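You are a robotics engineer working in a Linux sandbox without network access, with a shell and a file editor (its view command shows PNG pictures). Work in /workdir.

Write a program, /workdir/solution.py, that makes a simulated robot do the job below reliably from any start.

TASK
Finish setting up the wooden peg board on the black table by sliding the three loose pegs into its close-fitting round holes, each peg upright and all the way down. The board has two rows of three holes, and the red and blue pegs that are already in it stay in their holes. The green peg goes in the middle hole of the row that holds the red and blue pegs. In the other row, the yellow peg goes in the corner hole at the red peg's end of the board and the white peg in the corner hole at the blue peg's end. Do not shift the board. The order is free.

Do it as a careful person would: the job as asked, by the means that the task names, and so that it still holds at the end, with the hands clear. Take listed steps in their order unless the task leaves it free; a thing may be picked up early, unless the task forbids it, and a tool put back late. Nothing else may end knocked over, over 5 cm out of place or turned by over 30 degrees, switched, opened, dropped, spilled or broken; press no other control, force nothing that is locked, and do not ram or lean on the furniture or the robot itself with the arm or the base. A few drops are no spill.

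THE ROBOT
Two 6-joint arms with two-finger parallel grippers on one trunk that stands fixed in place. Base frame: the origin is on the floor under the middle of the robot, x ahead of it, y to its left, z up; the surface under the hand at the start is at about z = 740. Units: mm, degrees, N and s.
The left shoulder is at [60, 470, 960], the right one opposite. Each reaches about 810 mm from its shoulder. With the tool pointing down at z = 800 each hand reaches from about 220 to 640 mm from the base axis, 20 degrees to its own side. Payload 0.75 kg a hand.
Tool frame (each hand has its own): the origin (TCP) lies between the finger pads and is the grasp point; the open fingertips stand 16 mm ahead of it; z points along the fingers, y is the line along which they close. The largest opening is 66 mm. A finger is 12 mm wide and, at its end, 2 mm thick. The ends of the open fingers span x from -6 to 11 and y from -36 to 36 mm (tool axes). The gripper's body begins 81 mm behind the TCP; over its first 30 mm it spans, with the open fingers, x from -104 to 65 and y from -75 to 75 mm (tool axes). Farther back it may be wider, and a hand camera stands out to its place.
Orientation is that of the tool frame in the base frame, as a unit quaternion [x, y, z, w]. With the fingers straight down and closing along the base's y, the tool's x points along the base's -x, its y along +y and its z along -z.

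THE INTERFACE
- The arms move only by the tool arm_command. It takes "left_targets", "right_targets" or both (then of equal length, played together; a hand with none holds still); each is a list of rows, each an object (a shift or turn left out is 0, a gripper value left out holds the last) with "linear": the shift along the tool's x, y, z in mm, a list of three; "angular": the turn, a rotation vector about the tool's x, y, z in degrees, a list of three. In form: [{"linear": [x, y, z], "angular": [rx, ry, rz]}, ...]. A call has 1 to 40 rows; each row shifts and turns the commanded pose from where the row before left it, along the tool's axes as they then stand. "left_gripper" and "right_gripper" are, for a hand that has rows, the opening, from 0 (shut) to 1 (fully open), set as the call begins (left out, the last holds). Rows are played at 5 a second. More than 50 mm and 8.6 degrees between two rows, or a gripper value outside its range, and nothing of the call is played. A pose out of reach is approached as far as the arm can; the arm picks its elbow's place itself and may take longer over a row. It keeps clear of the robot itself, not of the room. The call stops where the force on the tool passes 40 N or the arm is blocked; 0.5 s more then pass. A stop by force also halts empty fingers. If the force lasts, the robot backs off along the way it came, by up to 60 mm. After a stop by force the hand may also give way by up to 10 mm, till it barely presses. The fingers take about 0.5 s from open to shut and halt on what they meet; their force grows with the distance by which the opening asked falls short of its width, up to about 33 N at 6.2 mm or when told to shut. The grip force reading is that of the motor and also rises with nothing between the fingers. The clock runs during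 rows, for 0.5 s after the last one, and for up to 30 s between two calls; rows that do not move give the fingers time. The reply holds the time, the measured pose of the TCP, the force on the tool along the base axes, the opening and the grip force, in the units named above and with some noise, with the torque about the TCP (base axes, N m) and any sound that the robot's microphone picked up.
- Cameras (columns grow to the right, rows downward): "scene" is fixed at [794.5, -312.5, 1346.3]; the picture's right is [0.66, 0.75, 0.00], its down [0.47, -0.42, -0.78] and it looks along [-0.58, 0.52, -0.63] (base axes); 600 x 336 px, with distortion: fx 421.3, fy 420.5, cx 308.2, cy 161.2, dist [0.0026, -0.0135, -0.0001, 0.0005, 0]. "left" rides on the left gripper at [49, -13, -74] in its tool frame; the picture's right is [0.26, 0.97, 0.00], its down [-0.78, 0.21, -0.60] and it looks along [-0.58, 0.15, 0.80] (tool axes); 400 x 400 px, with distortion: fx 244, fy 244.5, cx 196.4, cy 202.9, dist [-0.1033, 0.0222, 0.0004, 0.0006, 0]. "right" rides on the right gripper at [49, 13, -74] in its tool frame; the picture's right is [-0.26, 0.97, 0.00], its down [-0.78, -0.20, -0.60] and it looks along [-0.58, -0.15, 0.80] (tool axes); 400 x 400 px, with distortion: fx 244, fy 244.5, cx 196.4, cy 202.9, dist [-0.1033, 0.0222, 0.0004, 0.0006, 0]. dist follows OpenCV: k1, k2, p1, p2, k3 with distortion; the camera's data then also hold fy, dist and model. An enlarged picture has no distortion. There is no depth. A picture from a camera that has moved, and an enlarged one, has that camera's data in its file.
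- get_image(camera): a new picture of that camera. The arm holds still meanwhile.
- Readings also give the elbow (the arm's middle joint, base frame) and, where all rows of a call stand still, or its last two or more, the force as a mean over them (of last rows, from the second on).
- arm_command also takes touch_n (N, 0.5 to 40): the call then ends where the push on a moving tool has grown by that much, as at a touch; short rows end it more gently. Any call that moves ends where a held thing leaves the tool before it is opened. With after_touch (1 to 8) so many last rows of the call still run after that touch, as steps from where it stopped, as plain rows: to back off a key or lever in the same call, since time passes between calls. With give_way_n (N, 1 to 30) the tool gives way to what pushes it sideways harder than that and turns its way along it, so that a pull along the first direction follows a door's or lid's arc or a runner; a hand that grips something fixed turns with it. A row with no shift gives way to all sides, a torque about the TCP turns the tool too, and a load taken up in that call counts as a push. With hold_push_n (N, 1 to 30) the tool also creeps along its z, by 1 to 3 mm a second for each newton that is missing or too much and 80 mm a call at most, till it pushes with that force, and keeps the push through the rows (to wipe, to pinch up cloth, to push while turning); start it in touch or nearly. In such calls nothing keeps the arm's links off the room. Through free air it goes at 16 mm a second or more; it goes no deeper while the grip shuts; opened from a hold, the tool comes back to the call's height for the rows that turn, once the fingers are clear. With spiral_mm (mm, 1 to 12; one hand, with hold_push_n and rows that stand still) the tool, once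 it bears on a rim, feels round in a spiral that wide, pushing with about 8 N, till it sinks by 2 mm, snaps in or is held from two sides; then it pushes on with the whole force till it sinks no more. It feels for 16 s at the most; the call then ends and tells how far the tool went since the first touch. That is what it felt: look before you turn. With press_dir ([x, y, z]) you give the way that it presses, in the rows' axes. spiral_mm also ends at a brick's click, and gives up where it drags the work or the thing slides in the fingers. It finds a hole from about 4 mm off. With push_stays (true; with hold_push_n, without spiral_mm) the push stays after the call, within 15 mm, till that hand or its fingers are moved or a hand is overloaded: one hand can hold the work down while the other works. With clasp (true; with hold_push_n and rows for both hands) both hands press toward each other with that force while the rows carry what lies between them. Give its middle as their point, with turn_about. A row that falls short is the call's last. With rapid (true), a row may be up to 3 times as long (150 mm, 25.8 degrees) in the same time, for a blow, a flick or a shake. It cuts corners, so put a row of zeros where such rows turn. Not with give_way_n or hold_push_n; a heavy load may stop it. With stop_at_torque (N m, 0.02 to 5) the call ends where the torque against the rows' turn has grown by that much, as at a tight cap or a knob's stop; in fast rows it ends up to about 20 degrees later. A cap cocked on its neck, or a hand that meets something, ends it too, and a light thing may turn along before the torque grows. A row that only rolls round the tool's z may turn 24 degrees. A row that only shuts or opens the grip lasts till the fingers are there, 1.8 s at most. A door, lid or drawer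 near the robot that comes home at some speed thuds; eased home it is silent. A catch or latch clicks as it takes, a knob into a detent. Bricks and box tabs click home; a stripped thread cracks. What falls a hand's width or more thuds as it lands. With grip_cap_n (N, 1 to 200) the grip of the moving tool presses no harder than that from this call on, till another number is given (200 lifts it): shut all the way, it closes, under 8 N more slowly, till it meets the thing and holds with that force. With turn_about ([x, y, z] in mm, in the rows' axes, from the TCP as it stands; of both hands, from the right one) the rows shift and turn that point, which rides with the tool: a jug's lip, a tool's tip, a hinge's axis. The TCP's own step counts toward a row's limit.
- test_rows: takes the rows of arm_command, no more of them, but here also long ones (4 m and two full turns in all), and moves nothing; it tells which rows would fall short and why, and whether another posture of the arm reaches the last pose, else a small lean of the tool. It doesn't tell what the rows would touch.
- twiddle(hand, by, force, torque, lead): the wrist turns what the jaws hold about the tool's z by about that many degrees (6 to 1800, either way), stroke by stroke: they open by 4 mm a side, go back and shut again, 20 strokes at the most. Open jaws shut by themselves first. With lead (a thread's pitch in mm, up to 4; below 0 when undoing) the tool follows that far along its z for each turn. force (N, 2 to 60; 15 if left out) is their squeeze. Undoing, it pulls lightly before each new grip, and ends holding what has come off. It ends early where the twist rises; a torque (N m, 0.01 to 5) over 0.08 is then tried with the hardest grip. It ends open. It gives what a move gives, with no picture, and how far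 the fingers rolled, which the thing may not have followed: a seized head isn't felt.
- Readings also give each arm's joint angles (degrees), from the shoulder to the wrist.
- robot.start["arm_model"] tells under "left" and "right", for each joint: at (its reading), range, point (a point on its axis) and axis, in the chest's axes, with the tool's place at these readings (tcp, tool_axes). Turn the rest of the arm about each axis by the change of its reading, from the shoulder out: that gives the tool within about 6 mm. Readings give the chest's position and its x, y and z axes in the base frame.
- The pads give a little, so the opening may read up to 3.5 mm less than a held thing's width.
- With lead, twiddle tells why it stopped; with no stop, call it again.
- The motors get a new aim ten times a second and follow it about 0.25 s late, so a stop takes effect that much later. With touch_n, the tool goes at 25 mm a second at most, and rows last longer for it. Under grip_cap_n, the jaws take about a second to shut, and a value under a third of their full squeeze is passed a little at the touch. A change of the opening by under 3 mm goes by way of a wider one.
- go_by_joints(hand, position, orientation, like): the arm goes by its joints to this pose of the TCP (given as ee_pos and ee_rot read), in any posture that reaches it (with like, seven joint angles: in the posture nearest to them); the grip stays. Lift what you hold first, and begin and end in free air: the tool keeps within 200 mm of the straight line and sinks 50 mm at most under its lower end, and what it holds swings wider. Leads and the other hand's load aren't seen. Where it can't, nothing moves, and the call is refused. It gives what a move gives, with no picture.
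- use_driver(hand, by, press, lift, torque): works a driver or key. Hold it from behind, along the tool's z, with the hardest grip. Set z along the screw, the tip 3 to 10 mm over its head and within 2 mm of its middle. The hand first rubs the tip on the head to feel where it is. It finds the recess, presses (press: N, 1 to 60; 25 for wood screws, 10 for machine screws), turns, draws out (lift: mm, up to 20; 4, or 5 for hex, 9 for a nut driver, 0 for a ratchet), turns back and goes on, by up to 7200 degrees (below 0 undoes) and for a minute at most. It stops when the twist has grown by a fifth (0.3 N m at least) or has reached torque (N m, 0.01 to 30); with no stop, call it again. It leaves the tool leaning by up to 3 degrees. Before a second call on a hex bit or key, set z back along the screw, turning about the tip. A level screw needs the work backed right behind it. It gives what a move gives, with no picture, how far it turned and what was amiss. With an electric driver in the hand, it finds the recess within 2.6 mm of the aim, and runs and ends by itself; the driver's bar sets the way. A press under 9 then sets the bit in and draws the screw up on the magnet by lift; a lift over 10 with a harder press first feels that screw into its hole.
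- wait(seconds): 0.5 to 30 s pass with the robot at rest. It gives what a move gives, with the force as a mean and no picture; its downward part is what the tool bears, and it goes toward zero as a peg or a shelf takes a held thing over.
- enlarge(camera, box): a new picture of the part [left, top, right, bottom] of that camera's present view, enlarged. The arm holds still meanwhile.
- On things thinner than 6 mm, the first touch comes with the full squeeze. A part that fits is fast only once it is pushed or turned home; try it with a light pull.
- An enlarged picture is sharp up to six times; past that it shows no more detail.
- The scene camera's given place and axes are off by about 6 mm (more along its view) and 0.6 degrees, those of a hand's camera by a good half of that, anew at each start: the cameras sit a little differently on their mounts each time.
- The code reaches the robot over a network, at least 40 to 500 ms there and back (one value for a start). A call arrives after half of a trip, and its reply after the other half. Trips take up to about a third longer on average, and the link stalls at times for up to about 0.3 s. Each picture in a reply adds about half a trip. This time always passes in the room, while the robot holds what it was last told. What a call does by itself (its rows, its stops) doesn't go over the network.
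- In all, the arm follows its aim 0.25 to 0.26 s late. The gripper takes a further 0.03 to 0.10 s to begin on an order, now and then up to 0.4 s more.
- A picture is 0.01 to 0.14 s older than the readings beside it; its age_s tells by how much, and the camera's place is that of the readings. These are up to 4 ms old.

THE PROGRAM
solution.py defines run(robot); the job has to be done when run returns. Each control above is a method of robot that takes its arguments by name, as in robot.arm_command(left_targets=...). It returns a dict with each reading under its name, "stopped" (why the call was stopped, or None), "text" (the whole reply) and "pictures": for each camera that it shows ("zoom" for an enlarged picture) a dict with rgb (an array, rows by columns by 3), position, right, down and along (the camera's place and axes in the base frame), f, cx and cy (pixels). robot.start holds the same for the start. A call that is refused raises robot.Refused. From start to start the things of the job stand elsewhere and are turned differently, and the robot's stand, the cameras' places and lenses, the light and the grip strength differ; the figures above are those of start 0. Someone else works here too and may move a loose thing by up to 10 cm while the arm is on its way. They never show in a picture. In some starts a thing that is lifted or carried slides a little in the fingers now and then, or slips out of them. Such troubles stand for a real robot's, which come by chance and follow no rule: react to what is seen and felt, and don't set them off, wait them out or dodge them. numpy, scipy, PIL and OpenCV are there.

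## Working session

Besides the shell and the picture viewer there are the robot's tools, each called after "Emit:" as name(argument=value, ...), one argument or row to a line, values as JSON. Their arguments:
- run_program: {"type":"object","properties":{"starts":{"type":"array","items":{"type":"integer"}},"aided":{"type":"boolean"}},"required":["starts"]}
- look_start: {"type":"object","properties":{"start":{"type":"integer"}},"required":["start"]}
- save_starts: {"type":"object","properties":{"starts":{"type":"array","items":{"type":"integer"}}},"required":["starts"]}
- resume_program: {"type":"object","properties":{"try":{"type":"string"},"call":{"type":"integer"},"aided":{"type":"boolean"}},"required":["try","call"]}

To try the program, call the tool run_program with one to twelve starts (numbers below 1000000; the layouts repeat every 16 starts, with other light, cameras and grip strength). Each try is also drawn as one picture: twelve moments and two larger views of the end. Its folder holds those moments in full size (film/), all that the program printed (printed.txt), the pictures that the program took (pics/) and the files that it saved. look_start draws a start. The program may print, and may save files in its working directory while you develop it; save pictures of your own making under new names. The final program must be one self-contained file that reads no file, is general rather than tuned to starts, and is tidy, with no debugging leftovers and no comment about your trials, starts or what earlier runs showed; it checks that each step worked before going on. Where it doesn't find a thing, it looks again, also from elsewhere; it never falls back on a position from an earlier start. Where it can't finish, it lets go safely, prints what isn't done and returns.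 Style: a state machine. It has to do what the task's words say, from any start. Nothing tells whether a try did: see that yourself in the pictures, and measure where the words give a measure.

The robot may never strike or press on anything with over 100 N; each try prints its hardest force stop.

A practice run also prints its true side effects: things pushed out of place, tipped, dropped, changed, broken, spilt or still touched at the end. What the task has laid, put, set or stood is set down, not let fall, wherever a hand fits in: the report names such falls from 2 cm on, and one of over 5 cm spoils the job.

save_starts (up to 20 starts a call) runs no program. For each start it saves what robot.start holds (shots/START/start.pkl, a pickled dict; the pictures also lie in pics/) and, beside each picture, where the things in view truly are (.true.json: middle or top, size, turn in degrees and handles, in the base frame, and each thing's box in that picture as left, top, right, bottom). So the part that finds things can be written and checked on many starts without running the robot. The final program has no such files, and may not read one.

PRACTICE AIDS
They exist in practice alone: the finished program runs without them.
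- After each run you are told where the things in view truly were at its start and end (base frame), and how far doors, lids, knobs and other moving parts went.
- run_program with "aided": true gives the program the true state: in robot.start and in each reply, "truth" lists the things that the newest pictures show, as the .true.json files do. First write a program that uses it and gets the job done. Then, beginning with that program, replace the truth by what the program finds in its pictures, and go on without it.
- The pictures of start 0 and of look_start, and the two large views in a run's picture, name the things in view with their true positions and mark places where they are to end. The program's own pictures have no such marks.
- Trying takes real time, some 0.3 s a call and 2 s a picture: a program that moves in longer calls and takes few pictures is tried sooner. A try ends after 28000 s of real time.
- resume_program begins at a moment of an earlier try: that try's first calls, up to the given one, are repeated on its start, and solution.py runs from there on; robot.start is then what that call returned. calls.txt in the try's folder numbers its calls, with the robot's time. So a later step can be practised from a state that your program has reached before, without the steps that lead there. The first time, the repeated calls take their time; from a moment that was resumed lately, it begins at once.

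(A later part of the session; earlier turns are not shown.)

```bash
cd /workdir && ls && cat build.sh && cat src/0_head.py && cat src/1_vision.py
```

```text
build.sh
dev
pics
runs
shots
solution.py
src
start0
#!/bin/bash
cd /workdir
if [ "$1" = final ]; then cat src/*.py > solution.py; else cat src/*.py dev/tail.py $2 > solution.py; fi
python3 -m py_compile solution.py && wc -l solution.py; rm -rf __pycache__
"""Slide the green, yellow and white pegs into their holes in the peg board.

The scene camera gives a rough map. The hand cameras then fit the outlines of peg and board, which
shows where the hand truly is, and the arm closes the rest with small joint steps. Job is the state
machine. Lengths are in mm, angles in degrees, poses are 4 x 4 matrices.
"""
import itertools

import cv2
import numpy as np
from numpy.linalg import inv, norm
from scipy.sparse.csgraph import shortest_path
from scipy.spatial.transform import Rotation

ORIGIN, UP = np.zeros(3), np.array([0.0, 0.0, 1.0])
TABLE_Z = 740.0

# A peg's frame lies in the middle of its foot, z along the peg.
PEG_RADIUS, PEG_LENGTH, PEG_CHAMFER = 9.5, 60.0, 0.7

# The board's frame lies in the middle of its top, x toward the row of the red and blue pegs.
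BOARD_HALF, BOARD_HEIGHT, BOARD_BEVEL = np.array([50.0, 75.0]), 26.0, 1.0
HOLE_RADIUS, HOLE_DEPTH, HOLE_PITCH = 10.4, 20.0, 48.0
HOLE_OF = {"red": (1, 1), "green": (1, 0), "blue": (1, -1),
           "yellow": (-1, 1), "spare": (-1, 0), "white": (-1, -1)}
WEDGES = [(tilt, 100 / tilt) for tilt in range(11, 22)]  # tilts and depths at which a peg can stick in a hole
FIXED, LOOSE = ("red", "blue"), ("green", "white", "yellow")

# A finger in the tool frame, y counted outward from its pad: the corners of the edges that the hand
# camera sees, those edges (from, to, samples), and the corners of its bulk.
FINGER_CORNERS = np.array([[7.8, 0.7, 18.0], [-1.6, -0.1, 15.9], [-20.4, 5.2, -34.3], [13.4, 15.1, -11.6],
                           [1.8, 1.8, -2.1], [-17.9, 7.4, -55.2], [4.8, 2.8, -14.5]])
FINGER_EDGES = ((1, 2, 32), (0, 1, 8), (0, 3, 32), (4, 5, 24), (4, 6, 16))
FINGER_BULK = np.array([[7.8, 0.7, 18.0], [-1.6, -0.1, 15.9], [-30.0, 7.5, -60.0], [20.0, 32.0, -45.0],
                        [24.0, 4.0, -45.0], [-30.0, 38.0, -60.0]])
PINCH = np.array([2.0, 0.0, 8.0])
FULL_OPENING, PICK_OPENING, PLACE_OPENING = 66.0, 42.0, 31.0
FIRM_GRIP, LIGHT_GRIP = 200.0, 4.0

WORK_AREA = np.array([[190.0, -520.0], [720.0, 520.0]])
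SHELF_EDGE = np.array([195.0, 835.0])
HOLD_HEIGHT, ROUTE_GAP, LEAST_SPARE_REACH = 41.0, 40.0, 16.0
HOVER_GAP, CROSSING_GAP, ENTRY_DEPTH, HOME_DEPTH = 7.5, 0.8, 7.0, 14.0
BOARD_Z = TABLE_Z + BOARD_HEIGHT
CARRY_Z, TURNING_Z, FREE_Z = BOARD_Z + 18.0, 870.0, 880.0
MOST_STATES, MOST_MISHAPS, MOST_SURVEYS, MOST_APPROACHES = 220, 15, 9, 9
LEANS = (10, 15, 20, 25, 30, 35)


# ---------------------------------------------------------------- geometry

def unit(v):
    return v / norm(v, axis=-1, keepdims=True)


def pose(rotation=None, position=(0, 0, 0)):
    result = np.eye(4)
    if rotation is not None:
        result[:3, :3] = rotation
    result[:3, 3] = position
    return result


def shifted(frame, by):
    return pose(position=by) @ frame


def apply(frame, points):
    return points @ frame[:3, :3].T + frame[:3, 3]


def turn(vector):
    return cv2.Rodrigues(np.radians(np.array(vector, float)))[0]


def turn_vector(rotation):
    return Rotation.from_matrix(rotation).as_rotvec(degrees=True)


def squared_up(columns):
    """The rotation whose axes are nearest to these."""
    return Rotation.from_matrix(np.column_stack(columns)).as_matrix()


def difference(goal, frame, point=ORIGIN):
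    """The shift of a frame's point and the turn that bring it to the goal, in base axes."""
    return np.append(apply(goal, point) - apply(frame, point), turn_vector(goal[:3, :3] @ frame[:3, :3].T))


def turn_onto(a, b):
    """The smallest rotation that takes direction a to direction b."""
    return Rotation.align_vectors([b], [a])[0].as_matrix()


def angle_between(a, b):
    return np.degrees(np.arccos(np.clip(unit(a) @ unit(b), -1, 1)))


def wrapped(degrees):
    return (degrees + 180) % 360 - 180


def heading(degrees):
    return np.array([np.cos(np.radians(degrees)), np.sin(np.radians(degrees)), 0.0])


def bearing(vector):
    return np.degrees(np.arctan2(vector[1], vector[0]))


def ring(radius, count, z=0.0):
    return np.array([radius * heading(a) + z * UP for a in np.arange(count) * 360 / count])


def grid(*axes):
    return np.stack(np.meshgrid(*axes, indexing="ij"), -1).reshape(-1, len(axes))


def span(reach, step):
    return np.arange(-reach, reach + step / 2, step)


def tool_rotation(azimuth, lean):
    """Fingers down and leaning toward the azimuth, closing across it, the hand camera behind them."""
    z = np.sin(np.radians(lean)) * heading(azimuth) - np.cos(np.radians(lean)) * UP
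    y = heading(azimuth + 90)
    return np.column_stack([np.cross(y, z), y, z])


def placing(rotation, point, at):
    """The pose of that rotation which brings one of its points to a place."""
    return pose(rotation, at - rotation @ point)


def peg_body(start=0.0):
    slim = PEG_RADIUS - PEG_CHAMFER
    return np.vstack([ring(slim, 48, start), ring(PEG_RADIUS, 48, start + PEG_CHAMFER),
                      ring(PEG_RADIUS, 48, PEG_LENGTH - PEG_CHAMFER), ring(slim, 48, PEG_LENGTH)])


PEG, SEATED_PEG = peg_body(), peg_body(HOLE_DEPTH)
PEG_MIDDLE = UP * PEG_LENGTH / 2
BOARD = np.vstack([grid([-1, 1], [-1, 1], [-1, 1]) * ([*BOARD_HALF, BOARD_HEIGHT / 2] - BOARD_BEVEL * (1 - face))
                   for face in np.eye(3)]) - BOARD_HEIGHT / 2 * UP
FINGER_POINTS = np.vstack([np.linspace(a, b, 8) for a, b in itertools.combinations(FINGER_BULK, 2)])
PALM_POINTS = grid(np.linspace(-104, 65, 13), np.linspace(-75, 75, 11), [-81, -111])


class Board:
    """The board's pose, and the side (+1 or -1 along its y) on which the red peg stands."""

    def __init__(self, frame, red_side):
        self.frame, self.red_side = frame, red_side

    def moved(self, frame):
        return Board(frame, self.red_side)

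    def hole(self, name):
        """The middle of a hole's rim, in the board's frame."""
        row, column = HOLE_OF[name]
        return HOLE_PITCH * np.array([row / 2, column * self.red_side, 0.0])

    def mouth(self, name):
        return apply(self.frame, self.hole(name))

    def seat(self, name):
        """The pose of a peg that is all the way down in that hole."""
        return self.frame @ pose(position=self.hole(name) - HOLE_DEPTH * UP)

    def distance(self, points):
        """How far points lie outside the board's outline."""
        local = np.abs(apply(inv(self.frame), points)[..., :2])
        return norm(np.maximum(local - BOARD_HALF, 0), axis=-1)


# ---------------------------------------------------------------- vision

SPECK = np.ones((3, 3), np.uint8)
EDGE_NOISE, WHITENESS = 1.0, 0.0


class View:
    """A picture with its camera. A hand's view also has its tool pose and the fingers' opening."""

    def __init__(self, picture):
        self.rgb = picture["rgb"]
        self.smooth = cv2.GaussianBlur(self.rgb.astype(np.float32), (0, 0), 0.7)
        self.size = np.array(self.rgb.shape[1::-1])
        self.focal = np.array([picture["f"], picture.get("fy", picture["f"])], float)
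        self.centre = np.array([picture["cx"], picture["cy"]], float)
        self.distortion = np.array(picture.get("dist", np.zeros(5)), float)
        self.camera = pose(squared_up([picture[axis] for axis in ("right", "down", "along")]), picture["position"])
        self.tool, self.opening = None, None
        self.masks, self.lightness = self._colour_masks()

    def _colour_masks(self):
        """A mask for each colour, and how many times lighter each pixel is than the ground around it."""
        hue, saturation, value = cv2.split(cv2.cvtColor(self.smooth, cv2.COLOR_RGB2HSV))
        yellowness = (self.smooth[..., 1] - self.smooth[..., 2]) / np.maximum(value, 1)
        dull = (saturation < 0.25) & (value < 130)
        table = np.median(self.smooth[dull], axis=0) + 1 if dull.any() else np.full(3, 50.0)
        balanced = cv2.cvtColor((self.smooth / table).astype(np.float32), cv2.COLOR_RGB2HSV)[..., 1]
        grey = np.minimum(saturation, balanced)
        lit = value > 30
        yellow = lit & (hue > 36) & (hue < 70) & (yellowness > 0.37)
        pale = grey < np.interp(value, [150, 235], [0.3, 0.16])
        ground = np.maximum(cv2.morphologyEx(value * pale, cv2.MORPH_OPEN, np.ones((71, 71), np.uint8)), table.max())
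        timber = lit & (hue > 18) & (hue < 64) & ~pale & ~yellow
        glow = np.percentile(value[timber], 80) if timber.any() else 255
        return {"red": lit & ((hue < 16) | (hue > 345)) & (saturation > 0.35),
                "green": lit & (hue > 70) & (hue < 165) & (saturation > np.interp(value, [110, 190], [0.27, 0.18])),
                "blue": lit & (hue > 195) & (hue < 240) & (saturation > 0.3),
                "yellow": yellow,
                "white": cv2.morphologyEx(np.uint8(pale & (value > 1.45 * ground)), cv2.MORPH_OPEN, SPECK) > 0,
                "wood": timber & (value > 0.6 * glow) | pale & (value > 200)}, value / ground

    def patches(self, colour):
        """(mask, middle) of each patch of a colour. White is also cut at higher levels, to part it from grey."""
        for level in (0, 2.0, 2.8) if colour == "white" else (0,):
            mask = cv2.morphologyEx(np.uint8(self.masks[colour] & (self.lightness > level)), cv2.MORPH_CLOSE, SPECK)
            count, labels, stats, centres = cv2.connectedComponentsWithStats(mask)
            for label in np.flatnonzero(stats[1:, cv2.CC_STAT_AREA] > 25) + 1:
                patch = labels == label
                if colour != "white" or np.percentile(self.lightness[patch], 95) > WHITENESS:
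                    yield patch, centres[label]

    def project(self, points):
        local = apply(inv(self.camera), points)
        depth = np.maximum(local[..., 2], 1.0)
        x, y = local[..., 0] / depth, local[..., 1] / depth
        k1, k2, p1, p2, k3 = self.distortion
        r = np.minimum(x * x + y * y, 2.5)
        gain = 1 + r * (k1 + r * (k2 + r * k3))
        bent = np.stack([x * gain + 2 * p1 * x * y + p2 * (r + 2 * x * x),
                         y * gain + 2 * p2 * x * y + p1 * (r + 2 * y * y)], -1)
        return bent * self.focal + self.centre

    def point_at(self, pixel, z):
        """Where the ray through a pixel meets the level z, or None."""
        plain = ((pixel - self.centre) / self.focal).reshape(1, 1, 2)
        ray = self.camera[:3, :3] @ [*cv2.undistortPoints(plain, np.eye(3), self.distortion).ravel(), 1]
        if ray[2] > -0.15:
            return None
        return self.camera[:3, 3] + ray * (z - self.camera[2, 3]) / ray[2]

    def scale_at(self, point):
        """Pixels per mm."""
        return self.focal[0] / max(apply(inv(self.camera), point)[2], 1.0)

    def contains(self, pixels):
        return np.all((pixels > 2) & (pixels < self.size - 3), axis=-1)

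    def sample(self, image, pixels):
        pixels = np.atleast_2d(pixels.astype(np.float32))
        flat = pixels.ndim == 2
        values = cv2.remap(image.astype(np.float32, copy=False), pixels[None] if flat else pixels, None,
                           cv2.INTER_LINEAR, borderMode=cv2.BORDER_REPLICATE)
        return values[0] if flat else values

    def normals(self, points, tangents):
        """The pixels of points on a curve, and the curve's normals there."""
        pixels = self.project(points)
        along = unit(self.project(points + 0.1 * unit(tangents)) - pixels)
        return pixels, along[:, ::-1] * [1, -1]

    def outline(self, corners, spacing):
        """Points and tangents on the outline of a convex body, about `spacing` mm apart."""
        local = apply(inv(self.camera), corners)
        flat = local[:, :2] / np.maximum(local[:, 2:], 1.0)
        loop = cv2.convexHull(flat.astype(np.float32), returnPoints=False).ravel()
        loop = np.append(loop, loop[0])
        run = np.append(0, np.cumsum(norm(np.diff(corners[loop], axis=0), axis=1)))
        at = np.arange(0, run[-1], spacing)
        side = np.searchsorted(run, at, side="right") - 1
        tangents = corners[loop[side + 1]] - corners[loop[side]]
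        share = (at - run[side]) / (run[side + 1] - run[side])
        return corners[loop[side]] + share[:, None] * tangents, tangents

    def cover(self, bodies, margin=0):
        """The pixels that convex bodies cover."""
        mask = np.zeros(self.rgb.shape[:2], np.uint8)
        for corners in bodies:
            polygon = np.clip(self.project(self.outline(corners, 1.0)[0]), -2000, 2000)
            cv2.fillPoly(mask, [np.round(polygon * 8).astype(np.int32)], 1, shift=3)
        return cv2.dilate(mask, np.ones((2 * margin + 1,) * 2, np.uint8)) > 0

    def finger_parts(self, corners):
        """Finger corners, placed on both fingers."""
        if self.tool is None:
            return []
        return [apply(self.tool, (corners + [0, self.opening / 2, 0]) * [1, side, 1]) for side in (1, -1)]

    def hidden(self, bodies=(), margin=3):
        return self.cover([*self.finger_parts(FINGER_BULK), *bodies], margin)


def find_mount_error(view):
    """How far the hand camera sits from its stated place (tool axes), judged by the fingers' edges."""
    points, tangents = [], []
    for corners in view.finger_parts(FINGER_CORNERS):
        for a, b, count in FINGER_EDGES:
            share = (np.arange(count)[:, None] + 0.5) / count
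            points.append(corners[a] + share * (corners[b] - corners[a]))
            tangents.append(np.tile(corners[b] - corners[a], (count, 1)))
    points = np.vstack(points)
    normals = view.normals(points, np.vstack(tangents))[1]
    shade = np.log(view.smooth.mean(axis=2) + 10)
    slope = np.dstack([cv2.Sobel(shade, -1, 1, 0), cv2.Sobel(shade, -1, 0, 1)]) / 8

    def scores(errors):
        pixels = view.project(points - errors[:, None])
        contrast = (view.sample(slope, pixels) * normals).sum(-1) * view.contains(pixels)
        return np.abs(np.clip(contrast, -0.03, 0.03).reshape(len(errors), -1, 8).mean(2)).mean(1)

    best = np.zeros(3)
    for reach, step in ((9.0, 0.6), (0.8, 0.2)):
        across = span(reach, step)
        errors = best + grid(across, across, span(1.7 * reach, 2.5 * step)) @ view.camera[:3, :3].T
        best = errors[np.concatenate([scores(part) for part in np.array_split(errors, 20)]).argmax()]
    return view.tool[:3, :3].T @ best


def find_pegs(view, colour, level=TABLE_Z, seated=False):
    """Patches of a colour that have a peg's size and shape: (match, pose) for each way that a peg could
    stand or lie on that level, the best first."""
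    visible = ~view.hidden(margin=0)
    if seated:
        body, postures = SEATED_PEG, [(np.eye(3), PEG_LENGTH / 2 - HOLE_DEPTH)]
    else:
        body, postures = PEG, [(np.eye(3), PEG_LENGTH / 2)]
        postures += [(turn_onto(UP, heading(a)), PEG_RADIUS) for a in range(0, 180, 15)]
    found = []
    for patch, centre in view.patches(colour):
        rough = view.point_at(centre, level + PEG_RADIUS)
        if rough is None or not 150 < patch.sum() / view.scale_at(rough) ** 2 < 4000:
            continue
        fits = []
        for rotation, height in postures:
            aim = centre
            for _ in range(2):
                middle = view.point_at(aim, level + height)
                if middle is None:
                    break
                frame = placing(rotation, PEG_MIDDLE, middle)
                shape = view.cover([apply(frame, body)]) & visible
                if not shape.any():
                    break
                aim = aim + centre - np.argwhere(shape).mean(0)[::-1]
            else:
                fits.append(((shape & patch).sum() / (shape | patch).sum(), frame))
        found += [fit for fit in fits if fit[0] > 0.2]
    return sorted(found, key=lambda fit: -fit[0])


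def steepest(profiles, offsets):
    """Where each profile peaks, finer than its samples, and how high."""
    rows = np.arange(len(profiles))
    top = np.clip(profiles.argmax(1), 1, profiles.shape[1] - 2)
    before, peak, after = (profiles[rows, top + k] for k in (-1, 0, 1))
    rest = np.clip(0.5 * (before - after) / np.minimum(before - 2 * peak + after, -1e-6), -1, 1)
    return offsets[top] + rest * (offsets[1] - offsets[0]), peak


def edge_profiles(view, image, pixels, normals, reach):
    """How the image changes along the normals, within `reach` of the pixels."""
    offsets = span(np.ceil(reach) + 0.5, 0.5)
    values = view.sample(image, pixels[:, None] + offsets[:, None] * normals[:, None])
    return values[:, 2:] - values[:, :-2], offsets[1:-1]


def fit_pose(view, frame, points, normals, targets, weights, tolerance, prior):
    """Move a frame till its points lie on the edges found. The prior is (a pose, a point of it, how far
    that may be off in mm and degrees). Returns the frame with the misses, in pixels."""
    anchor, point, doubt = prior
    stiffness = np.repeat(EDGE_NOISE / np.array(doubt), 3) ** 2

    def stepped(step):
        pivot = apply(frame, point)
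        return placing(turn(step[3:]), pivot, pivot + step[:3]) @ frame

    def misses(step):
        return ((view.project(apply(stepped(step), points)) - targets) * normals).sum(1)

    for _ in range(3):
        miss = misses(np.zeros(6))
        slopes = np.column_stack([(misses(0.01 * axis) - miss) / 0.01 for axis in np.eye(6)])
        trust = weights / (1 + (miss / tolerance) ** 2) ** 2
        pull = stiffness * difference(anchor, frame, point) - slopes.T @ (trust * miss)
        frame = stepped(np.linalg.solve(slopes.T @ (slopes * trust[:, None]) + np.diag(stiffness), pull))
    return frame, misses(np.zeros(6))


def peg_edges(view, frame, start):
    """Points, tangents and weights, in the peg's frame, of the edges that the camera sees from `start` mm
    up: the two sides, the rim of an end that faces it, and the near arc of one that faces away."""
    eye = apply(inv(frame), view.camera[:3, 3])
    distance, edges = norm(eye[:2]), []
    half = np.degrees(np.arccos(PEG_RADIUS / distance)) if distance > 1.5 * PEG_RADIUS else 0
    inset = PEG_CHAMFER / 2
    for z, faces in ((inset, eye[2] < 0), (PEG_LENGTH - inset, eye[2] > PEG_LENGTH)):
        for angle in np.arange(-176, 180, 8):
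            outward, near = heading(bearing(eye) + angle), abs(angle) < half
            if z > start and (faces or near):
                edges.append(((PEG_RADIUS - inset) * outward + z * UP, np.cross(UP, outward), 0.4 if faces and near else 1))
    for angle, z in itertools.product((-half, half) if half else (), np.arange(start + 2, PEG_LENGTH - 1, 2.2)):
        edges.append((PEG_RADIUS * heading(bearing(eye) + angle) + z * UP, UP, 1))
    return [np.array(part, float) for part in zip(*edges)]


def variants(frame, pivot, shifts, turns):
    """The frame shifted in each of these ways, and then turned about the pivot in each of those."""
    moved = np.tile(frame, (len(shifts), 1, 1))
    moved[:, :3, 3] += shifts
    return np.vstack([placing(turn(vector), pivot, pivot) @ moved for vector in turns])


def around(view, frame, reach):
    """Poses near that of a peg which stands or lies on something."""
    centre = apply(frame, PEG_MIDDLE)
    across = span(reach, 1.2 / view.scale_at(centre))
    sight = (view.camera[:3, 3] - centre) / (view.camera[2, 3] - centre[2])
    shifts = grid(across, across, span(reach, reach / 2)) @ np.array([[1, 0, 0], [0, 1, 0], sight])
    return variants(frame, centre, shifts, np.outer([0] if frame[2, 2] > 0.7 else span(9, 3), UP))


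def in_fingers(view, frame, slip, swing):
    """Poses that a held peg takes as it slips and swings between the fingers."""
    closing = view.tool[:3, 1]
    shifts = grid(span(slip, 0.8), span(1.2, 0.6)) @ np.array([frame[:3, 2], closing])
    return variants(frame, apply(view.tool, PINCH), shifts, np.outer(span(swing, 1.75), closing))


def fit_peg(view, colour, frame, trials, doubt, others=(), start=0.0):
    """The best of the trial poses around `frame`, refined on the peg's edges. Returns it with the share
    of the edges that agrees."""
    shade = np.log(view.smooth + 20)
    clear = 1 - view.hidden(others).astype(np.float32)
    facing = PEG_RADIUS * heading(bearing(apply(inv(frame), view.camera[:3, 3])))
    front = np.vstack([facing + np.outer(np.linspace(start + 2, PEG_LENGTH - 4, 14), UP), ring(6, 10, PEG_LENGTH)])
    points, tangents, weights = peg_edges(view, frame, start)
    normals = view.normals(apply(frame, points), tangents @ frame[:3, :3].T)[1]

    def seen(poses, local):
        pixels = view.project(local @ poses[:, :3, :3].transpose(0, 2, 1) + poses[:, None, :3, 3])
        return pixels, view.contains(pixels) * view.sample(clear, pixels)

    def colouring(poses):
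        pixels, shown = seen(poses, front)
        return (view.sample(view.masks[colour], pixels) * shown).sum(1) / (shown.sum(1) + 1)

    def scores(poses):
        pixels, shown = seen(poses, points)
        contrast = norm(view.sample(shade, pixels + normals) - view.sample(shade, pixels - normals), axis=-1)
        edges = ((np.minimum(contrast / 0.3, 1) - 0.4) * shown * weights).mean(1)
        return edges + 0.5 * colouring(poses) - 0.002 * norm(poses[:, :3, 3] - frame[:3, 3], axis=1)

    parts = np.array_split(trials, 1 + len(trials) // 2000)
    frame = trials[np.concatenate([scores(part) for part in parts]).argmax()]
    prior = (frame, HOLD_HEIGHT * UP, doubt)
    for search in (3, 2, 1, 2):
        points, tangents, weights = peg_edges(view, frame, start)
        pixels, normals = view.normals(apply(frame, points), tangents @ frame[:3, :3].T)
        weights = weights * seen(frame[None], points)[1][0]
        change, offsets = edge_profiles(view, view.smooth, pixels, normals, search)
        offset, strength = steepest(norm(change, axis=2), offsets)
        sharp = strength > 2 + 0.03 * view.sample(view.smooth, pixels).mean(1)
        frame, miss = fit_pose(view, frame, points, normals, pixels + offset[:, None] * normals, weights * sharp,
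                               max(search / 3, 0.6), prior)
    agreement = weights @ (sharp & (np.abs(miss) < 0.7)) / max(weights.sum(), 0.3 * len(weights))
    return frame, agreement * min(1, 2 * colouring(frame[None])[0])


def in_front(view, bodies, frame):
    """The bodies that are nearer to the camera than a peg."""
    eye = view.camera[:2, 3]
    return [body for body in bodies if norm(body.mean(0)[:2] - eye) < norm(apply(frame, PEG_MIDDLE)[:2] - eye)]


def standing_bodies(board, filled):
    return [apply(board.seat(name), SEATED_PEG) for name in filled]


def match_board(view, board, filled, others=(), reach=36.0):
    """Shift and turn the board till its colours match the picture. Returns it with the match (at most 1)."""
    holes = np.array([board.hole(name) for name in HOLE_OF])
    top = grid(span(45, 9), span(70, 10), [0.0])
    top = top[norm(top[:, None] - holes, axis=2).min(1) > HOLE_RADIUS + 3]
    spot = np.vstack([np.zeros(3), ring(6, 9)])
    pits = np.vstack([board.hole(name) + spot for name in HOLE_OF if name not in filled])
    border = np.vstack([grid([-55, 55], span(70, 7), [0, -BOARD_HEIGHT]),
                        grid(span(49, 7), [-80, 80], [0, -BOARD_HEIGHT])])
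    around = view.project(apply(board.frame, border))
    border = border[view.sample(view.cover([apply(board.frame, BOARD)], 1), around) < 0.5]
    hidden = view.hidden(others)
    behind_pegs = view.cover(standing_bodies(board, filled), 1)
    wood = np.where(hidden, 0, 2.0 * view.masks["wood"] - 1).astype(np.float32)
    tests = []
    for points, image in ((top, wood), (pits, -2 * wood), (border, -wood)):
        tests.append((points[view.sample(behind_pegs, view.project(apply(board.frame, points))) < 0.5], image))
    for name in FIXED:
        tests.append((board.hole(name) + grid([0], [0], np.arange(8, 40, 4)), 3.0 * view.masks[name]))
    tests = [(points, image.astype(np.float32)) for points, image in tests if len(points)]

    def scores(frame, shifts):
        total, possible = 0.0, 0.0
        for points, image in tests:
            pixels = view.project(apply(frame, points) + shifts[:, None])
            shown = view.contains(pixels) * (1 - view.sample(hidden, pixels))
            total = total + (view.sample(image, pixels) * shown).sum(1)
            possible = possible + shown.sum(1) * np.abs(image).max()
        return total, possible

    frame, match = board.frame, 0.0
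    for extent, step, rise, yaw in ((reach, 4.0, 8.0, 6.0), (4.5, 1.5, 3.0, 2.0)):
        shifts = grid(span(extent, step), span(extent, step), span(rise, rise))
        trials = []
        for angle in span(yaw, yaw):
            turned = frame @ pose(turn(angle * UP))
            total, possible = scores(turned, shifts)
            quality = total / (possible + 40)
            trials.append((quality.max(), shifted(turned, shifts[quality.argmax()])))
        match, frame = max(trials, key=lambda trial: trial[0])
    return board.moved(frame), match


def find_board(view, filled):
    """The board anywhere in the picture, by way of its red and blue pegs, or None."""
    reds, blues = (find_pegs(view, colour, BOARD_Z, seated=True)[:3] for colour in FIXED)
    best, best_match = None, 0.45
    for (_, red), (_, blue), side in itertools.product(reds, blues, (1, -1)):
        row = red[:3, 3] - blue[:3, 3]
        if abs(norm(row) - 2 * HOLE_PITCH) > 20:
            continue
        rotation = turn((bearing(side * row) - 90) * UP)
        middle = (red[:3, 3] + blue[:3, 3]) / 2 + HOLE_DEPTH * UP
        guess = Board(placing(rotation, np.array([HOLE_PITCH / 2, 0, 0]), middle), side)
        board, match = match_board(view, guess, filled, reach=8.0)
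        if match > best_match:
            best, best_match = board, match
    if best is None:
        return None
    centre = view.point_at(view.project(best.frame[:3, 3]), BOARD_Z)
    return best.moved(pose(best.frame[:3, :3], centre))


def board_edges(view, board, filled, fine):
    """Points, tangents and weights, in the board's frame, of its outline and of the rims of its open holes;
    for a fine fit also of the creases between its top and its sides. All run with the darker side on the left."""
    circle, to_board = ring(1, 48), inv(board.frame)
    edges = [(board.hole(name) + HOLE_RADIUS * circle, np.cross(UP, circle), np.ones(len(circle)))
             for name in HOLE_OF if name not in filled]
    points, tangents = view.outline(apply(board.frame, BOARD), 2.5)
    points, tangents = apply(to_board, points), tangents @ to_board[:3, :3].T
    creases = np.column_stack([np.clip(points[:, :2], BOARD_BEVEL / 2 - BOARD_HALF, BOARD_HALF - BOARD_BEVEL / 2),
                               np.full(len(points), -BOARD_BEVEL / 2)])
    pixels, normals = view.normals(apply(board.frame, points), tangents @ board.frame[:3, :3].T)
    width = ((pixels - view.project(apply(board.frame, creases))) * normals).sum(1)
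    wide = width > 4.5
    edges.append((points, tangents, 0.6 * (wide | (width < 1.5) | (not fine))))
    edges.append((creases[wide & fine], tangents[wide & fine], np.full((wide & fine).sum(), 0.3)))
    return [np.concatenate(part) for part in zip(*edges)]


def fit_board(view, board, filled, others, doubt):
    """Refine the board's pose on its edges. Returns it with the share of them that agrees."""
    brightness, shade = view.smooth[..., :2].mean(axis=2), 60 * np.log(view.smooth[..., 0] + 10)
    prior = (board.frame, ORIGIN, doubt)
    scale = min(view.scale_at(board.frame[:3, 3]), view.focal[0] / 100)
    for reach in (4, 4, 2.5, 1.5, 0, 0):
        search = max(scale * reach, 2)
        points, tangents, weights = board_edges(view, board, filled, fine=not reach)
        pixels, normals = view.normals(apply(board.frame, points), tangents @ board.frame[:3, :3].T)
        hidden = view.hidden([*standing_bodies(board, filled), *others], int(search / 2) + 2)
        weights = weights * view.contains(pixels) * (view.sample(hidden, pixels) < 0.5)
        change, offsets = edge_profiles(view, shade if reach else brightness, pixels, normals, search)
        offset, strength = steepest(-change, offsets)
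        frame, miss = fit_pose(view, board.frame, points, normals, pixels + offset[:, None] * normals,
                               weights * (strength > 5), max(search / 2.5, 0.7), prior)
        board = board.moved(frame)
    return board, weights @ ((strength > 5) & (np.abs(miss) < 1.0)) / max(weights.sum(), 50)


def peg_in_hole(view, board, hole, colour, filled):
    """The pose of that peg if the view shows it in that hole, all the way down or wedged askew, or None."""
    seat, mask = board.seat(hole), view.masks[colour]
    if mask[view.cover([apply(seat, SEATED_PEG)])].sum() < 100 * view.scale_at(seat[:3, 3]) ** 2:
        return None
    poses = [shifted(seat, shift) for shift in grid(span(2.4, 0.8), span(2.4, 0.8), [0])]
    for (tilt, depth), axis in itertools.product(WEDGES, ring(1, 60)):
        poses.append(placing(turn(tilt * axis), depth * UP, board.mouth(hole)))
    others = in_front(view, standing_bodies(board, [name for name in filled if name != hole]), seat)
    frame, agreement = fit_peg(view, colour, seat, np.array(poses), (1.5, 2.0), others, HOLE_DEPTH)
    body = [apply(frame, peg_body(BOARD_Z - frame[2, 3]))]
    shape, border = view.cover(body), view.cover(body, 12) & ~view.cover(body, 2)
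    share, spill = (mask[part].sum() / max(shape.sum(), 1) for part in (shape, border))
    return frame if share > 0.4 and spill < 0.15 or share > 0.25 and colour == hole in filled else None
```

```bash
cd /workdir && cat src/2_arm.py && cat src/3_layout.py
```

```text
# ---------------------------------------------------------------- arm

class Interrupted(Exception):
    """A move was refused or stopped."""


class Chain:
    """One arm's kinematics: waist, shoulder, elbow, forearm roll, wrist pitch and wrist roll."""

    JOINTS = [0, 1, 3, 4, 5, 6]
    WEIGHTS = np.array([1.0, 1.0, 1.0, 0.5, 0.5, 0.5])

    def __init__(self, start, side):
        model = start["arm_model"][side]
        chest = pose(squared_up(start["chest axes"]), start["chest position"])
        self.rest = np.array(model["at"])[self.JOINTS]
        self.limits = np.array(model["range"])[self.JOINTS]
        self.points = apply(chest, np.array(model["point"])[self.JOINTS])
        self.axes = unit(np.array(model["axis"])[self.JOINTS] @ chest[:3, :3].T)
        self.tool = chest @ pose(squared_up(model["tool_axes"]), model["tcp"])
        self.shoulder, elbow, self.wrist = self.points[[1, 2, 4]]
        self.length = norm(elbow - self.shoulder) + norm(self.wrist - elbow)
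        self.wrist_in_tool = apply(inv(self.tool), self.wrist)

    def forward(self, joints, point=ORIGIN):
        """The tool's pose, and how one of its points shifts and it turns for a degree of each joint."""
        frame, axes, pivots = np.eye(4), np.zeros((6, 3)), np.zeros((6, 3))
        for i, change in enumerate(joints - self.rest):
            axes[i], pivots[i] = frame[:3, :3] @ self.axes[i], apply(frame, self.points[i])
            frame = frame @ placing(turn(change * self.axes[i]), self.points[i], self.points[i])
        tool = frame @ self.tool
        return tool, np.hstack([np.radians(np.cross(axes, apply(tool, point) - pivots)), axes]).T

    def solve(self, tool, joints, point=None, free=1):
        """The joint angles for a pose, sought from `joints` on. Where only some joints are free, the
        place of the point counts for more than the turn."""
        point = self.wrist_in_tool if point is None else point
        for _ in range(30):
            here, slopes = self.forward(joints, point)
            slopes, error = self.WEIGHTS[:, None] * slopes * free, self.WEIGHTS * difference(tool, here, point)
            step = np.linalg.solve(slopes.T @ slopes + 1e-3 * np.eye(6), slopes.T @ error)
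            joints = joints + step * 25 / max(np.abs(step).max(), 25)
            if norm(step) < 0.003:
                break
        return joints

    def spare_reach(self, tool):
        return self.length - norm(apply(tool, self.wrist_in_tool) - self.shoulder)

    def posture(self, tool):
        """Joint angles for a pose, with the wrist well bent and no joint near its limit, or None."""
        if self.spare_reach(tool) < 2:
            return None
        swing = bearing(apply(tool, self.wrist_in_tool) - self.shoulder) - bearing(self.wrist - self.shoulder)
        waist = self.rest[0] + wrapped(swing)
        joints = self.solve(tool, np.array([waist, 35, 50, 0, 80, wrapped(waist - bearing(tool[:3, 1]) + 90)]))
        joints[[3, 5]] = wrapped(joints[[3, 5]])
        inside = np.all((joints > self.limits[:, 0] + 4) & (joints < self.limits[:, 1] - 4))
        reached = norm(difference(tool, self.forward(joints)[0])) < 0.5
        return joints if inside and reached and joints[4] > 20 and abs(joints[3]) < 120 else None


class Arm:
    """An arm whose soft joints stick and trail their aim, and whose hand truly points a few degrees off
    its reading. Poses given to it and taken from it are the corrected ones."""

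    TRAIL = np.array([0.2, 1.25, 0.35, 0.15, 0.2, 0.3])
    SAG = np.array([0.0, -0.5, 0.0, 0.0, 0.0, 0.0])
    LEAST_STEP = np.array([0.12, 0.35, 0.4, 0.0, 0.0, 0.5])
    SHOULDER, WRIST = np.arange(6) == 1, np.isin(np.arange(6), (3, 4))
    SHAKE = np.outer([1.5, -1.3, 1.1, -0.9, 0.75, -0.6, 0.5, -0.4, 0.3, -0.2, 0], [0, 0, 0, 0.7, 1, 0])
    STILL = {"linear": [0.0, 0.0, 0.0]}

    def __init__(self, robot, side):
        self.robot, self.side = robot, side
        self.chain = Chain(robot.start, side)
        self.twist, self.rise = np.eye(4), 0.0
        self._read(robot.start)
        self.aim, self.bias, self.trail, self.squeeze = self.chain.rest, self.SAG, self.TRAIL, FIRM_GRIP
        view = View(robot.start["pictures"][side])
        view.tool, view.opening = self.reading, FULL_OPENING
        self.stated_mount = inv(self.reading) @ view.camera
        self.mount = shifted(self.stated_mount, find_mount_error(view))

    def _read(self, reply):
        rotation = Rotation.from_quat(reply[f"{self.side}_ee_rot"]).as_matrix()
        self.reading = pose(rotation, reply[f"{self.side}_ee_pos"])
        self.joints = np.array(reply[f"{self.side}_joint angles"])[Chain.JOINTS]
        self.opening = reply[f"{self.side}_grip_width"]

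    def corrected(self, reading):
        return shifted(reading @ self.twist, self.rise * UP)

    def as_read(self, tool):
        return shifted(tool, -self.rise * UP) @ inv(self.twist)

    @property
    def tool(self):
        return self.corrected(self.reading)

    def look(self):
        view = View(self.robot.get_image(camera=self.side)["pictures"][self.side])
        view.tool, view.opening = self.corrected(view.camera @ inv(self.stated_mount)), self.opening
        view.camera = view.tool @ self.mount
        return view

    def level(self, view, frame, z):
        """Learn the hand's error from a frame in the view that truly is upright and at height z.
        Corrects the view, and returns the corrected frame."""
        reading, seen = self.as_read(view.tool), inv(view.tool) @ frame
        rotation = turn_onto(frame[:3, 2], UP) @ view.tool[:3, :3]
        self.twist = pose(squared_up((reading[:3, :3].T @ rotation).T))
        self.rise += z - (self.corrected(reading) @ seen)[2, 3]
        view.tool = self.corrected(reading)
        view.camera = view.tool @ self.mount
        frame = view.tool @ seen
        return pose(turn(bearing(frame[:3, 0]) * UP), frame[:3, 3])

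    def _play(self, aims, still=0, **options):
        """Lead the aim through these joint angles."""
        path = [self.aim]
        for aim in aims:
            change = difference(self.chain.forward(aim)[0], self.chain.forward(path[-1])[0])
            count = int(max(norm(change[:3]) / 42, norm(change[3:]) / 7.2)) + 1
            path += list(np.linspace(path[-1], aim, count + 1)[1:])
        tools = [self.chain.forward(aim)[0] for aim in path]
        if self.chain.spare_reach(tools[-1]) < 3:
            raise Interrupted("the goal is out of reach")
        steps = [inv(a) @ b for a, b in zip(tools, tools[1:])]
        rows = [{"linear": step[:3, 3].tolist(), "angular": turn_vector(step[:3, :3]).tolist()} for step in steps]
        rows += [self.STILL] * still
        for first in range(0, len(rows), 40):
            try:
                reply = self.robot.arm_command(**{f"{self.side}_targets": rows[first:first + 40]},
                                               grip_cap_n=self.squeeze, **options)
            except self.robot.Refused as refusal:
                raise Interrupted(str(refusal)) from refusal
            self._read(reply)
            if reply["stopped"]:
                self.aim, self.bias = self.joints, self.SAG
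                raise Interrupted(reply["stopped"])
            self.aim = path[min(first + 40, len(steps))]

    def _follow(self, path, free):
        """Take the free joints along a path, each aimed ahead by its trail while it moves, and leave them at
        ease. What they miss at the end teaches the bias and the trail."""
        ways = np.clip(np.diff([self.joints, *path], axis=0) / 0.03, -1, 1)
        trails = self.trail * ways
        last = path[-1] + trails[-1]
        aims = np.array([self.joints + 0.7 * trails[0], *(path + trails), last, last, path[-1]])
        self._play(np.where(free, aims + self.bias, self.aim))
        miss = np.clip(path[-1] - self.joints, -1, 1) * free
        self.bias = self.bias + 0.45 * miss
        self.trail = np.clip(self.trail + 0.2 * miss * ways[-1], 0.5 * self.TRAIL, 1.4 * self.TRAIL)

    def _modelled(self, goal):
        """The present pose and a goal, both as the kinematic model has them."""
        here = self.chain.forward(self.joints)[0]
        return here, here @ inv(self.reading) @ self.as_read(goal)

    def set_opening(self, width):
        self._play([], still=4, **{f"{self.side}_gripper": min(width / FULL_OPENING, 1.0)})

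    def travel(self, goal, point=ORIGIN, stride=25.0):
        """Bring a point of the tool straight to its place in the goal, at about `stride` mm a row."""
        here, goal = self._modelled(goal)
        if self.chain.spare_reach(goal) < 6:
            raise Interrupted("the goal is out of reach")
        last = self.chain.posture(goal)
        last = self.chain.solve(goal, self.joints) if last is None else last
        start, end = apply(here, point), apply(goal, point)
        swing = max(norm(difference(goal, here)[3:]), np.abs(last - self.joints).max())
        count = int(max(norm(end - start) / stride, swing / 4.5)) + 1
        shares = np.sin(np.arange(1, count + 1) / count * np.pi / 2) ** 2
        betweens = self.joints + np.outer(shares, last - self.joints)
        poses = [placing(self.chain.forward(between)[0][:3, :3], point, start + share * (end - start))
                 for share, between in zip(shares, betweens)]
        path = np.array([self.chain.solve(tool, between) for tool, between in zip(poses, betweens)])
        free = np.abs(path - self.joints).max(0) >= self.LEAST_STEP
        self._follow(np.array([self.chain.solve(tool, np.where(free, joints, self.joints), point, free)
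                               for tool, joints in zip(poses, path)]), free)

    def arc(self, point):
        """How far a point goes sideways while the shoulder alone raises it by 1 mm."""
        slope = self.chain.forward(self.joints, point)[1][:3, 1]
        return slope[:2] / slope[2]

    def trim(self, shift, point, slant):
        """Shift a point sideways by the wrist alone, which a fading shake keeps from sticking."""
        slopes = self.chain.forward(self.joints, point)[1] * self.WRIST
        step = np.linalg.lstsq(slopes[:2] - np.outer(slant, slopes[2]), shift, rcond=0.05)[0]
        wanted = self.joints + np.clip(step, -3, 3)
        self._play(np.where(self.WRIST, wanted + self.bias, self.aim) + self.SHAKE)
        self.bias = self.bias + 0.65 * self.WRIST * np.clip(wanted - self.joints, -1, 1)

    def settle(self, goal, point, across, height, slant=(0, 0)):
        """Correct the pose till the point is that near to the line through its place, upright or slanted."""
        for _ in range(8):
            error = difference(goal, self.tool, point)
            sideways = error[:2] - error[2] * np.array(slant)
            if norm(sideways) > 6 or abs(error[2]) > height or norm(error[3:] * [1, 1, 0.5]) > 2:
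                self.travel(goal, point, stride=8)
            elif norm(sideways) > across:
                self.trim(sideways, point, slant)
            else:
                break

    def slide(self, shift, point, free=SHOULDER | WRIST):
        """Move a point nearly straight up or down at a steady pace, with few joints. Returns how far it went."""
        here, before = self.chain.forward(self.joints)[0], apply(self.tool, point)
        steps = np.linspace(ORIGIN, shift, int(norm(shift) / 5.5) + 2)[1:]
        path = np.array([self.chain.solve(shifted(here, step), self.joints, point, free) for step in steps])
        self._follow(path, free)
        return norm(apply(self.tool, point) - before)

    def dip(self, drop, point):
        """Lower a point by the shoulder alone: however that joint lags, the point stays on its arc."""
        return self.slide(-drop * np.append(self.arc(point), 1), point, self.SHOULDER)


# ---------------------------------------------------------------- what stands where, and how to get at it

def middle(frame):
    return apply(frame, PEG_MIDDLE)


def stands(frame):
    return abs(frame[2, 2]) > 0.7


def resting(frame):
    """A measured peg, set exactly upright or exactly level."""
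    if stands(frame):
        return placing(np.eye(3), PEG_MIDDLE, middle(frame))
    return placing(tool_rotation(bearing(frame[:3, 2]), 90), PEG_MIDDLE, middle(frame))


def grip_at(lean):
    """A peg's pose in the tool frame, when it is held near its top by a tool of that lean."""
    return inv(placing(tool_rotation(0, lean), PINCH, HOLD_HEIGHT * UP))


def other_way_up(frame):
    return frame @ pose(turn([0, 180, 0]), PEG_LENGTH * UP)


class Layout:
    """The board, the pegs in it, and the loose pegs as last seen."""

    def __init__(self):
        self.board, self.seated, self.loose = None, list(FIXED), {}

    def missing(self):
        return [colour for colour in LOOSE if colour not in self.seated]

    def pegs(self, but=None):
        return ([self.board.seat(name) for name in self.seated]
                + [frame for colour, frame in self.loose.items() if colour != but])

    def level_at(self, point):
        on_board = self.board is not None and self.board.distance(point) == 0
        return BOARD_Z if on_board else TABLE_Z

    def in_order(self, colour):
        """Whether a loose peg stands on the table."""
        return stands(self.loose[colour]) and self.level_at(middle(self.loose[colour])) == TABLE_Z

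    def sunk(self, frame):
        """How deep a peg's foot is in the board."""
        depth = BOARD_Z - frame[2, 3]
        return depth if depth > 3 and stands(frame) and self.level_at(frame[:3, 3]) == BOARD_Z else 0.0

    def has_room(self, place, colour):
        """Whether no other peg is in the way of one that is to stand at a place."""
        axes = np.vstack([apply(frame, np.outer(np.linspace(5, 55, 6), UP)) for frame in self.pegs(but=colour)])
        return norm((axes - place)[:, :2], axis=1).min() > 2 * PEG_RADIUS + 3

    def candidates(self, view, colour):
        """Poses in which the view may show that peg, on the table or on the board, the best first."""
        found = [(match + 0.2 * stands(frame), frame)
                 for level in (TABLE_Z, BOARD_Z) for match, frame in find_pegs(view, colour, level)
                 if match > 0.4 and self.level_at(middle(frame)) == level
                 and np.all((WORK_AREA[0] < middle(frame)[:2]) & (middle(frame)[:2] < WORK_AREA[1]))]
        return [frame for _, frame in sorted(found, key=lambda fit: -fit[0])]

    def clearance(self, tool, opening, colour):
        """The gap between a hand and everything but that peg."""
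        finger = FINGER_POINTS + [0, opening / 2, 0]
        points = np.vstack([apply(tool, finger), apply(tool, finger * [1, -1, 1]), apply(tool, PALM_POINTS) - 8 * UP])
        if points[:, 2].min() < TABLE_Z - 4:
            return 0.0
        gaps = [norm(np.maximum(points[:, [0, 2]] - SHELF_EDGE, 0), axis=1),
                self.board.distance(points[points[:, 2] < BOARD_Z - 4])]
        for frame in self.pegs(but=colour):
            local = apply(inv(frame), points) - PEG_MIDDLE
            outside = np.column_stack([norm(local[:, :2], axis=1), np.abs(local[:, 2])]) - [PEG_RADIUS, PEG_LENGTH / 2]
            gaps.append(norm(np.maximum(outside, 0), axis=1))
        return np.concatenate(gaps).min()

    def best_tool(self, chain, colour, frame, grip, opening):
        """The cost and the pose of the best way to hold a peg at `frame` with that grip."""
        options = []
        for spin in range(0, 360, 10 if stands(frame) else 180):
            tool = frame @ pose(turn(spin * UP)) @ inv(grip)
            spare = chain.spare_reach(tool)
            if spare > LEAST_SPARE_REACH and tool[2, 2] < 0:
                gap = self.clearance(tool, opening, colour)
                askew = abs(wrapped(bearing(tool[:3, 1]) - 90 - bearing(tool[:3, 3] - chain.shoulder)))
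                if gap > 1.5:
                    options.append((0.15 * max(0, 70 - spare) + max(0, 11 - gap) + 0.06 * askew, tool))
        options.sort(key=lambda option: option[0])
        return next((option for option in options if chain.posture(option[1]) is not None), (np.inf, None))

    def route(self, start, goal, colour):
        """A way for a hanging peg, round the other pegs: its corners, from start to goal."""
        posts = np.array([middle(frame) for frame in self.pegs(but=colour)]) * [1, 1, 0] + goal[2] * UP
        nodes = np.vstack([start, goal, *(post + ring(1.15 * ROUTE_GAP, 10) for post in posts)])
        share = np.linspace(0, 1, 24)[:, None]
        lines = nodes[:, None, None] + share * (nodes[None, :, None] - nodes[:, None, None])
        gaps = np.min([norm(lines - post, axis=-1) for post in posts], axis=0)
        crowding = (np.maximum(ROUTE_GAP - gaps, 0) ** 2).mean(-1)
        costs = norm(nodes[:, None] - nodes, axis=-1) * (1 + crowding / 10) + 8
        towards = shortest_path(costs, indices=1, return_predecessors=True)[1]
        way = [0]
        while way[-1] != 1:
            way.append(towards[way[-1]])
        return nodes[way]
```

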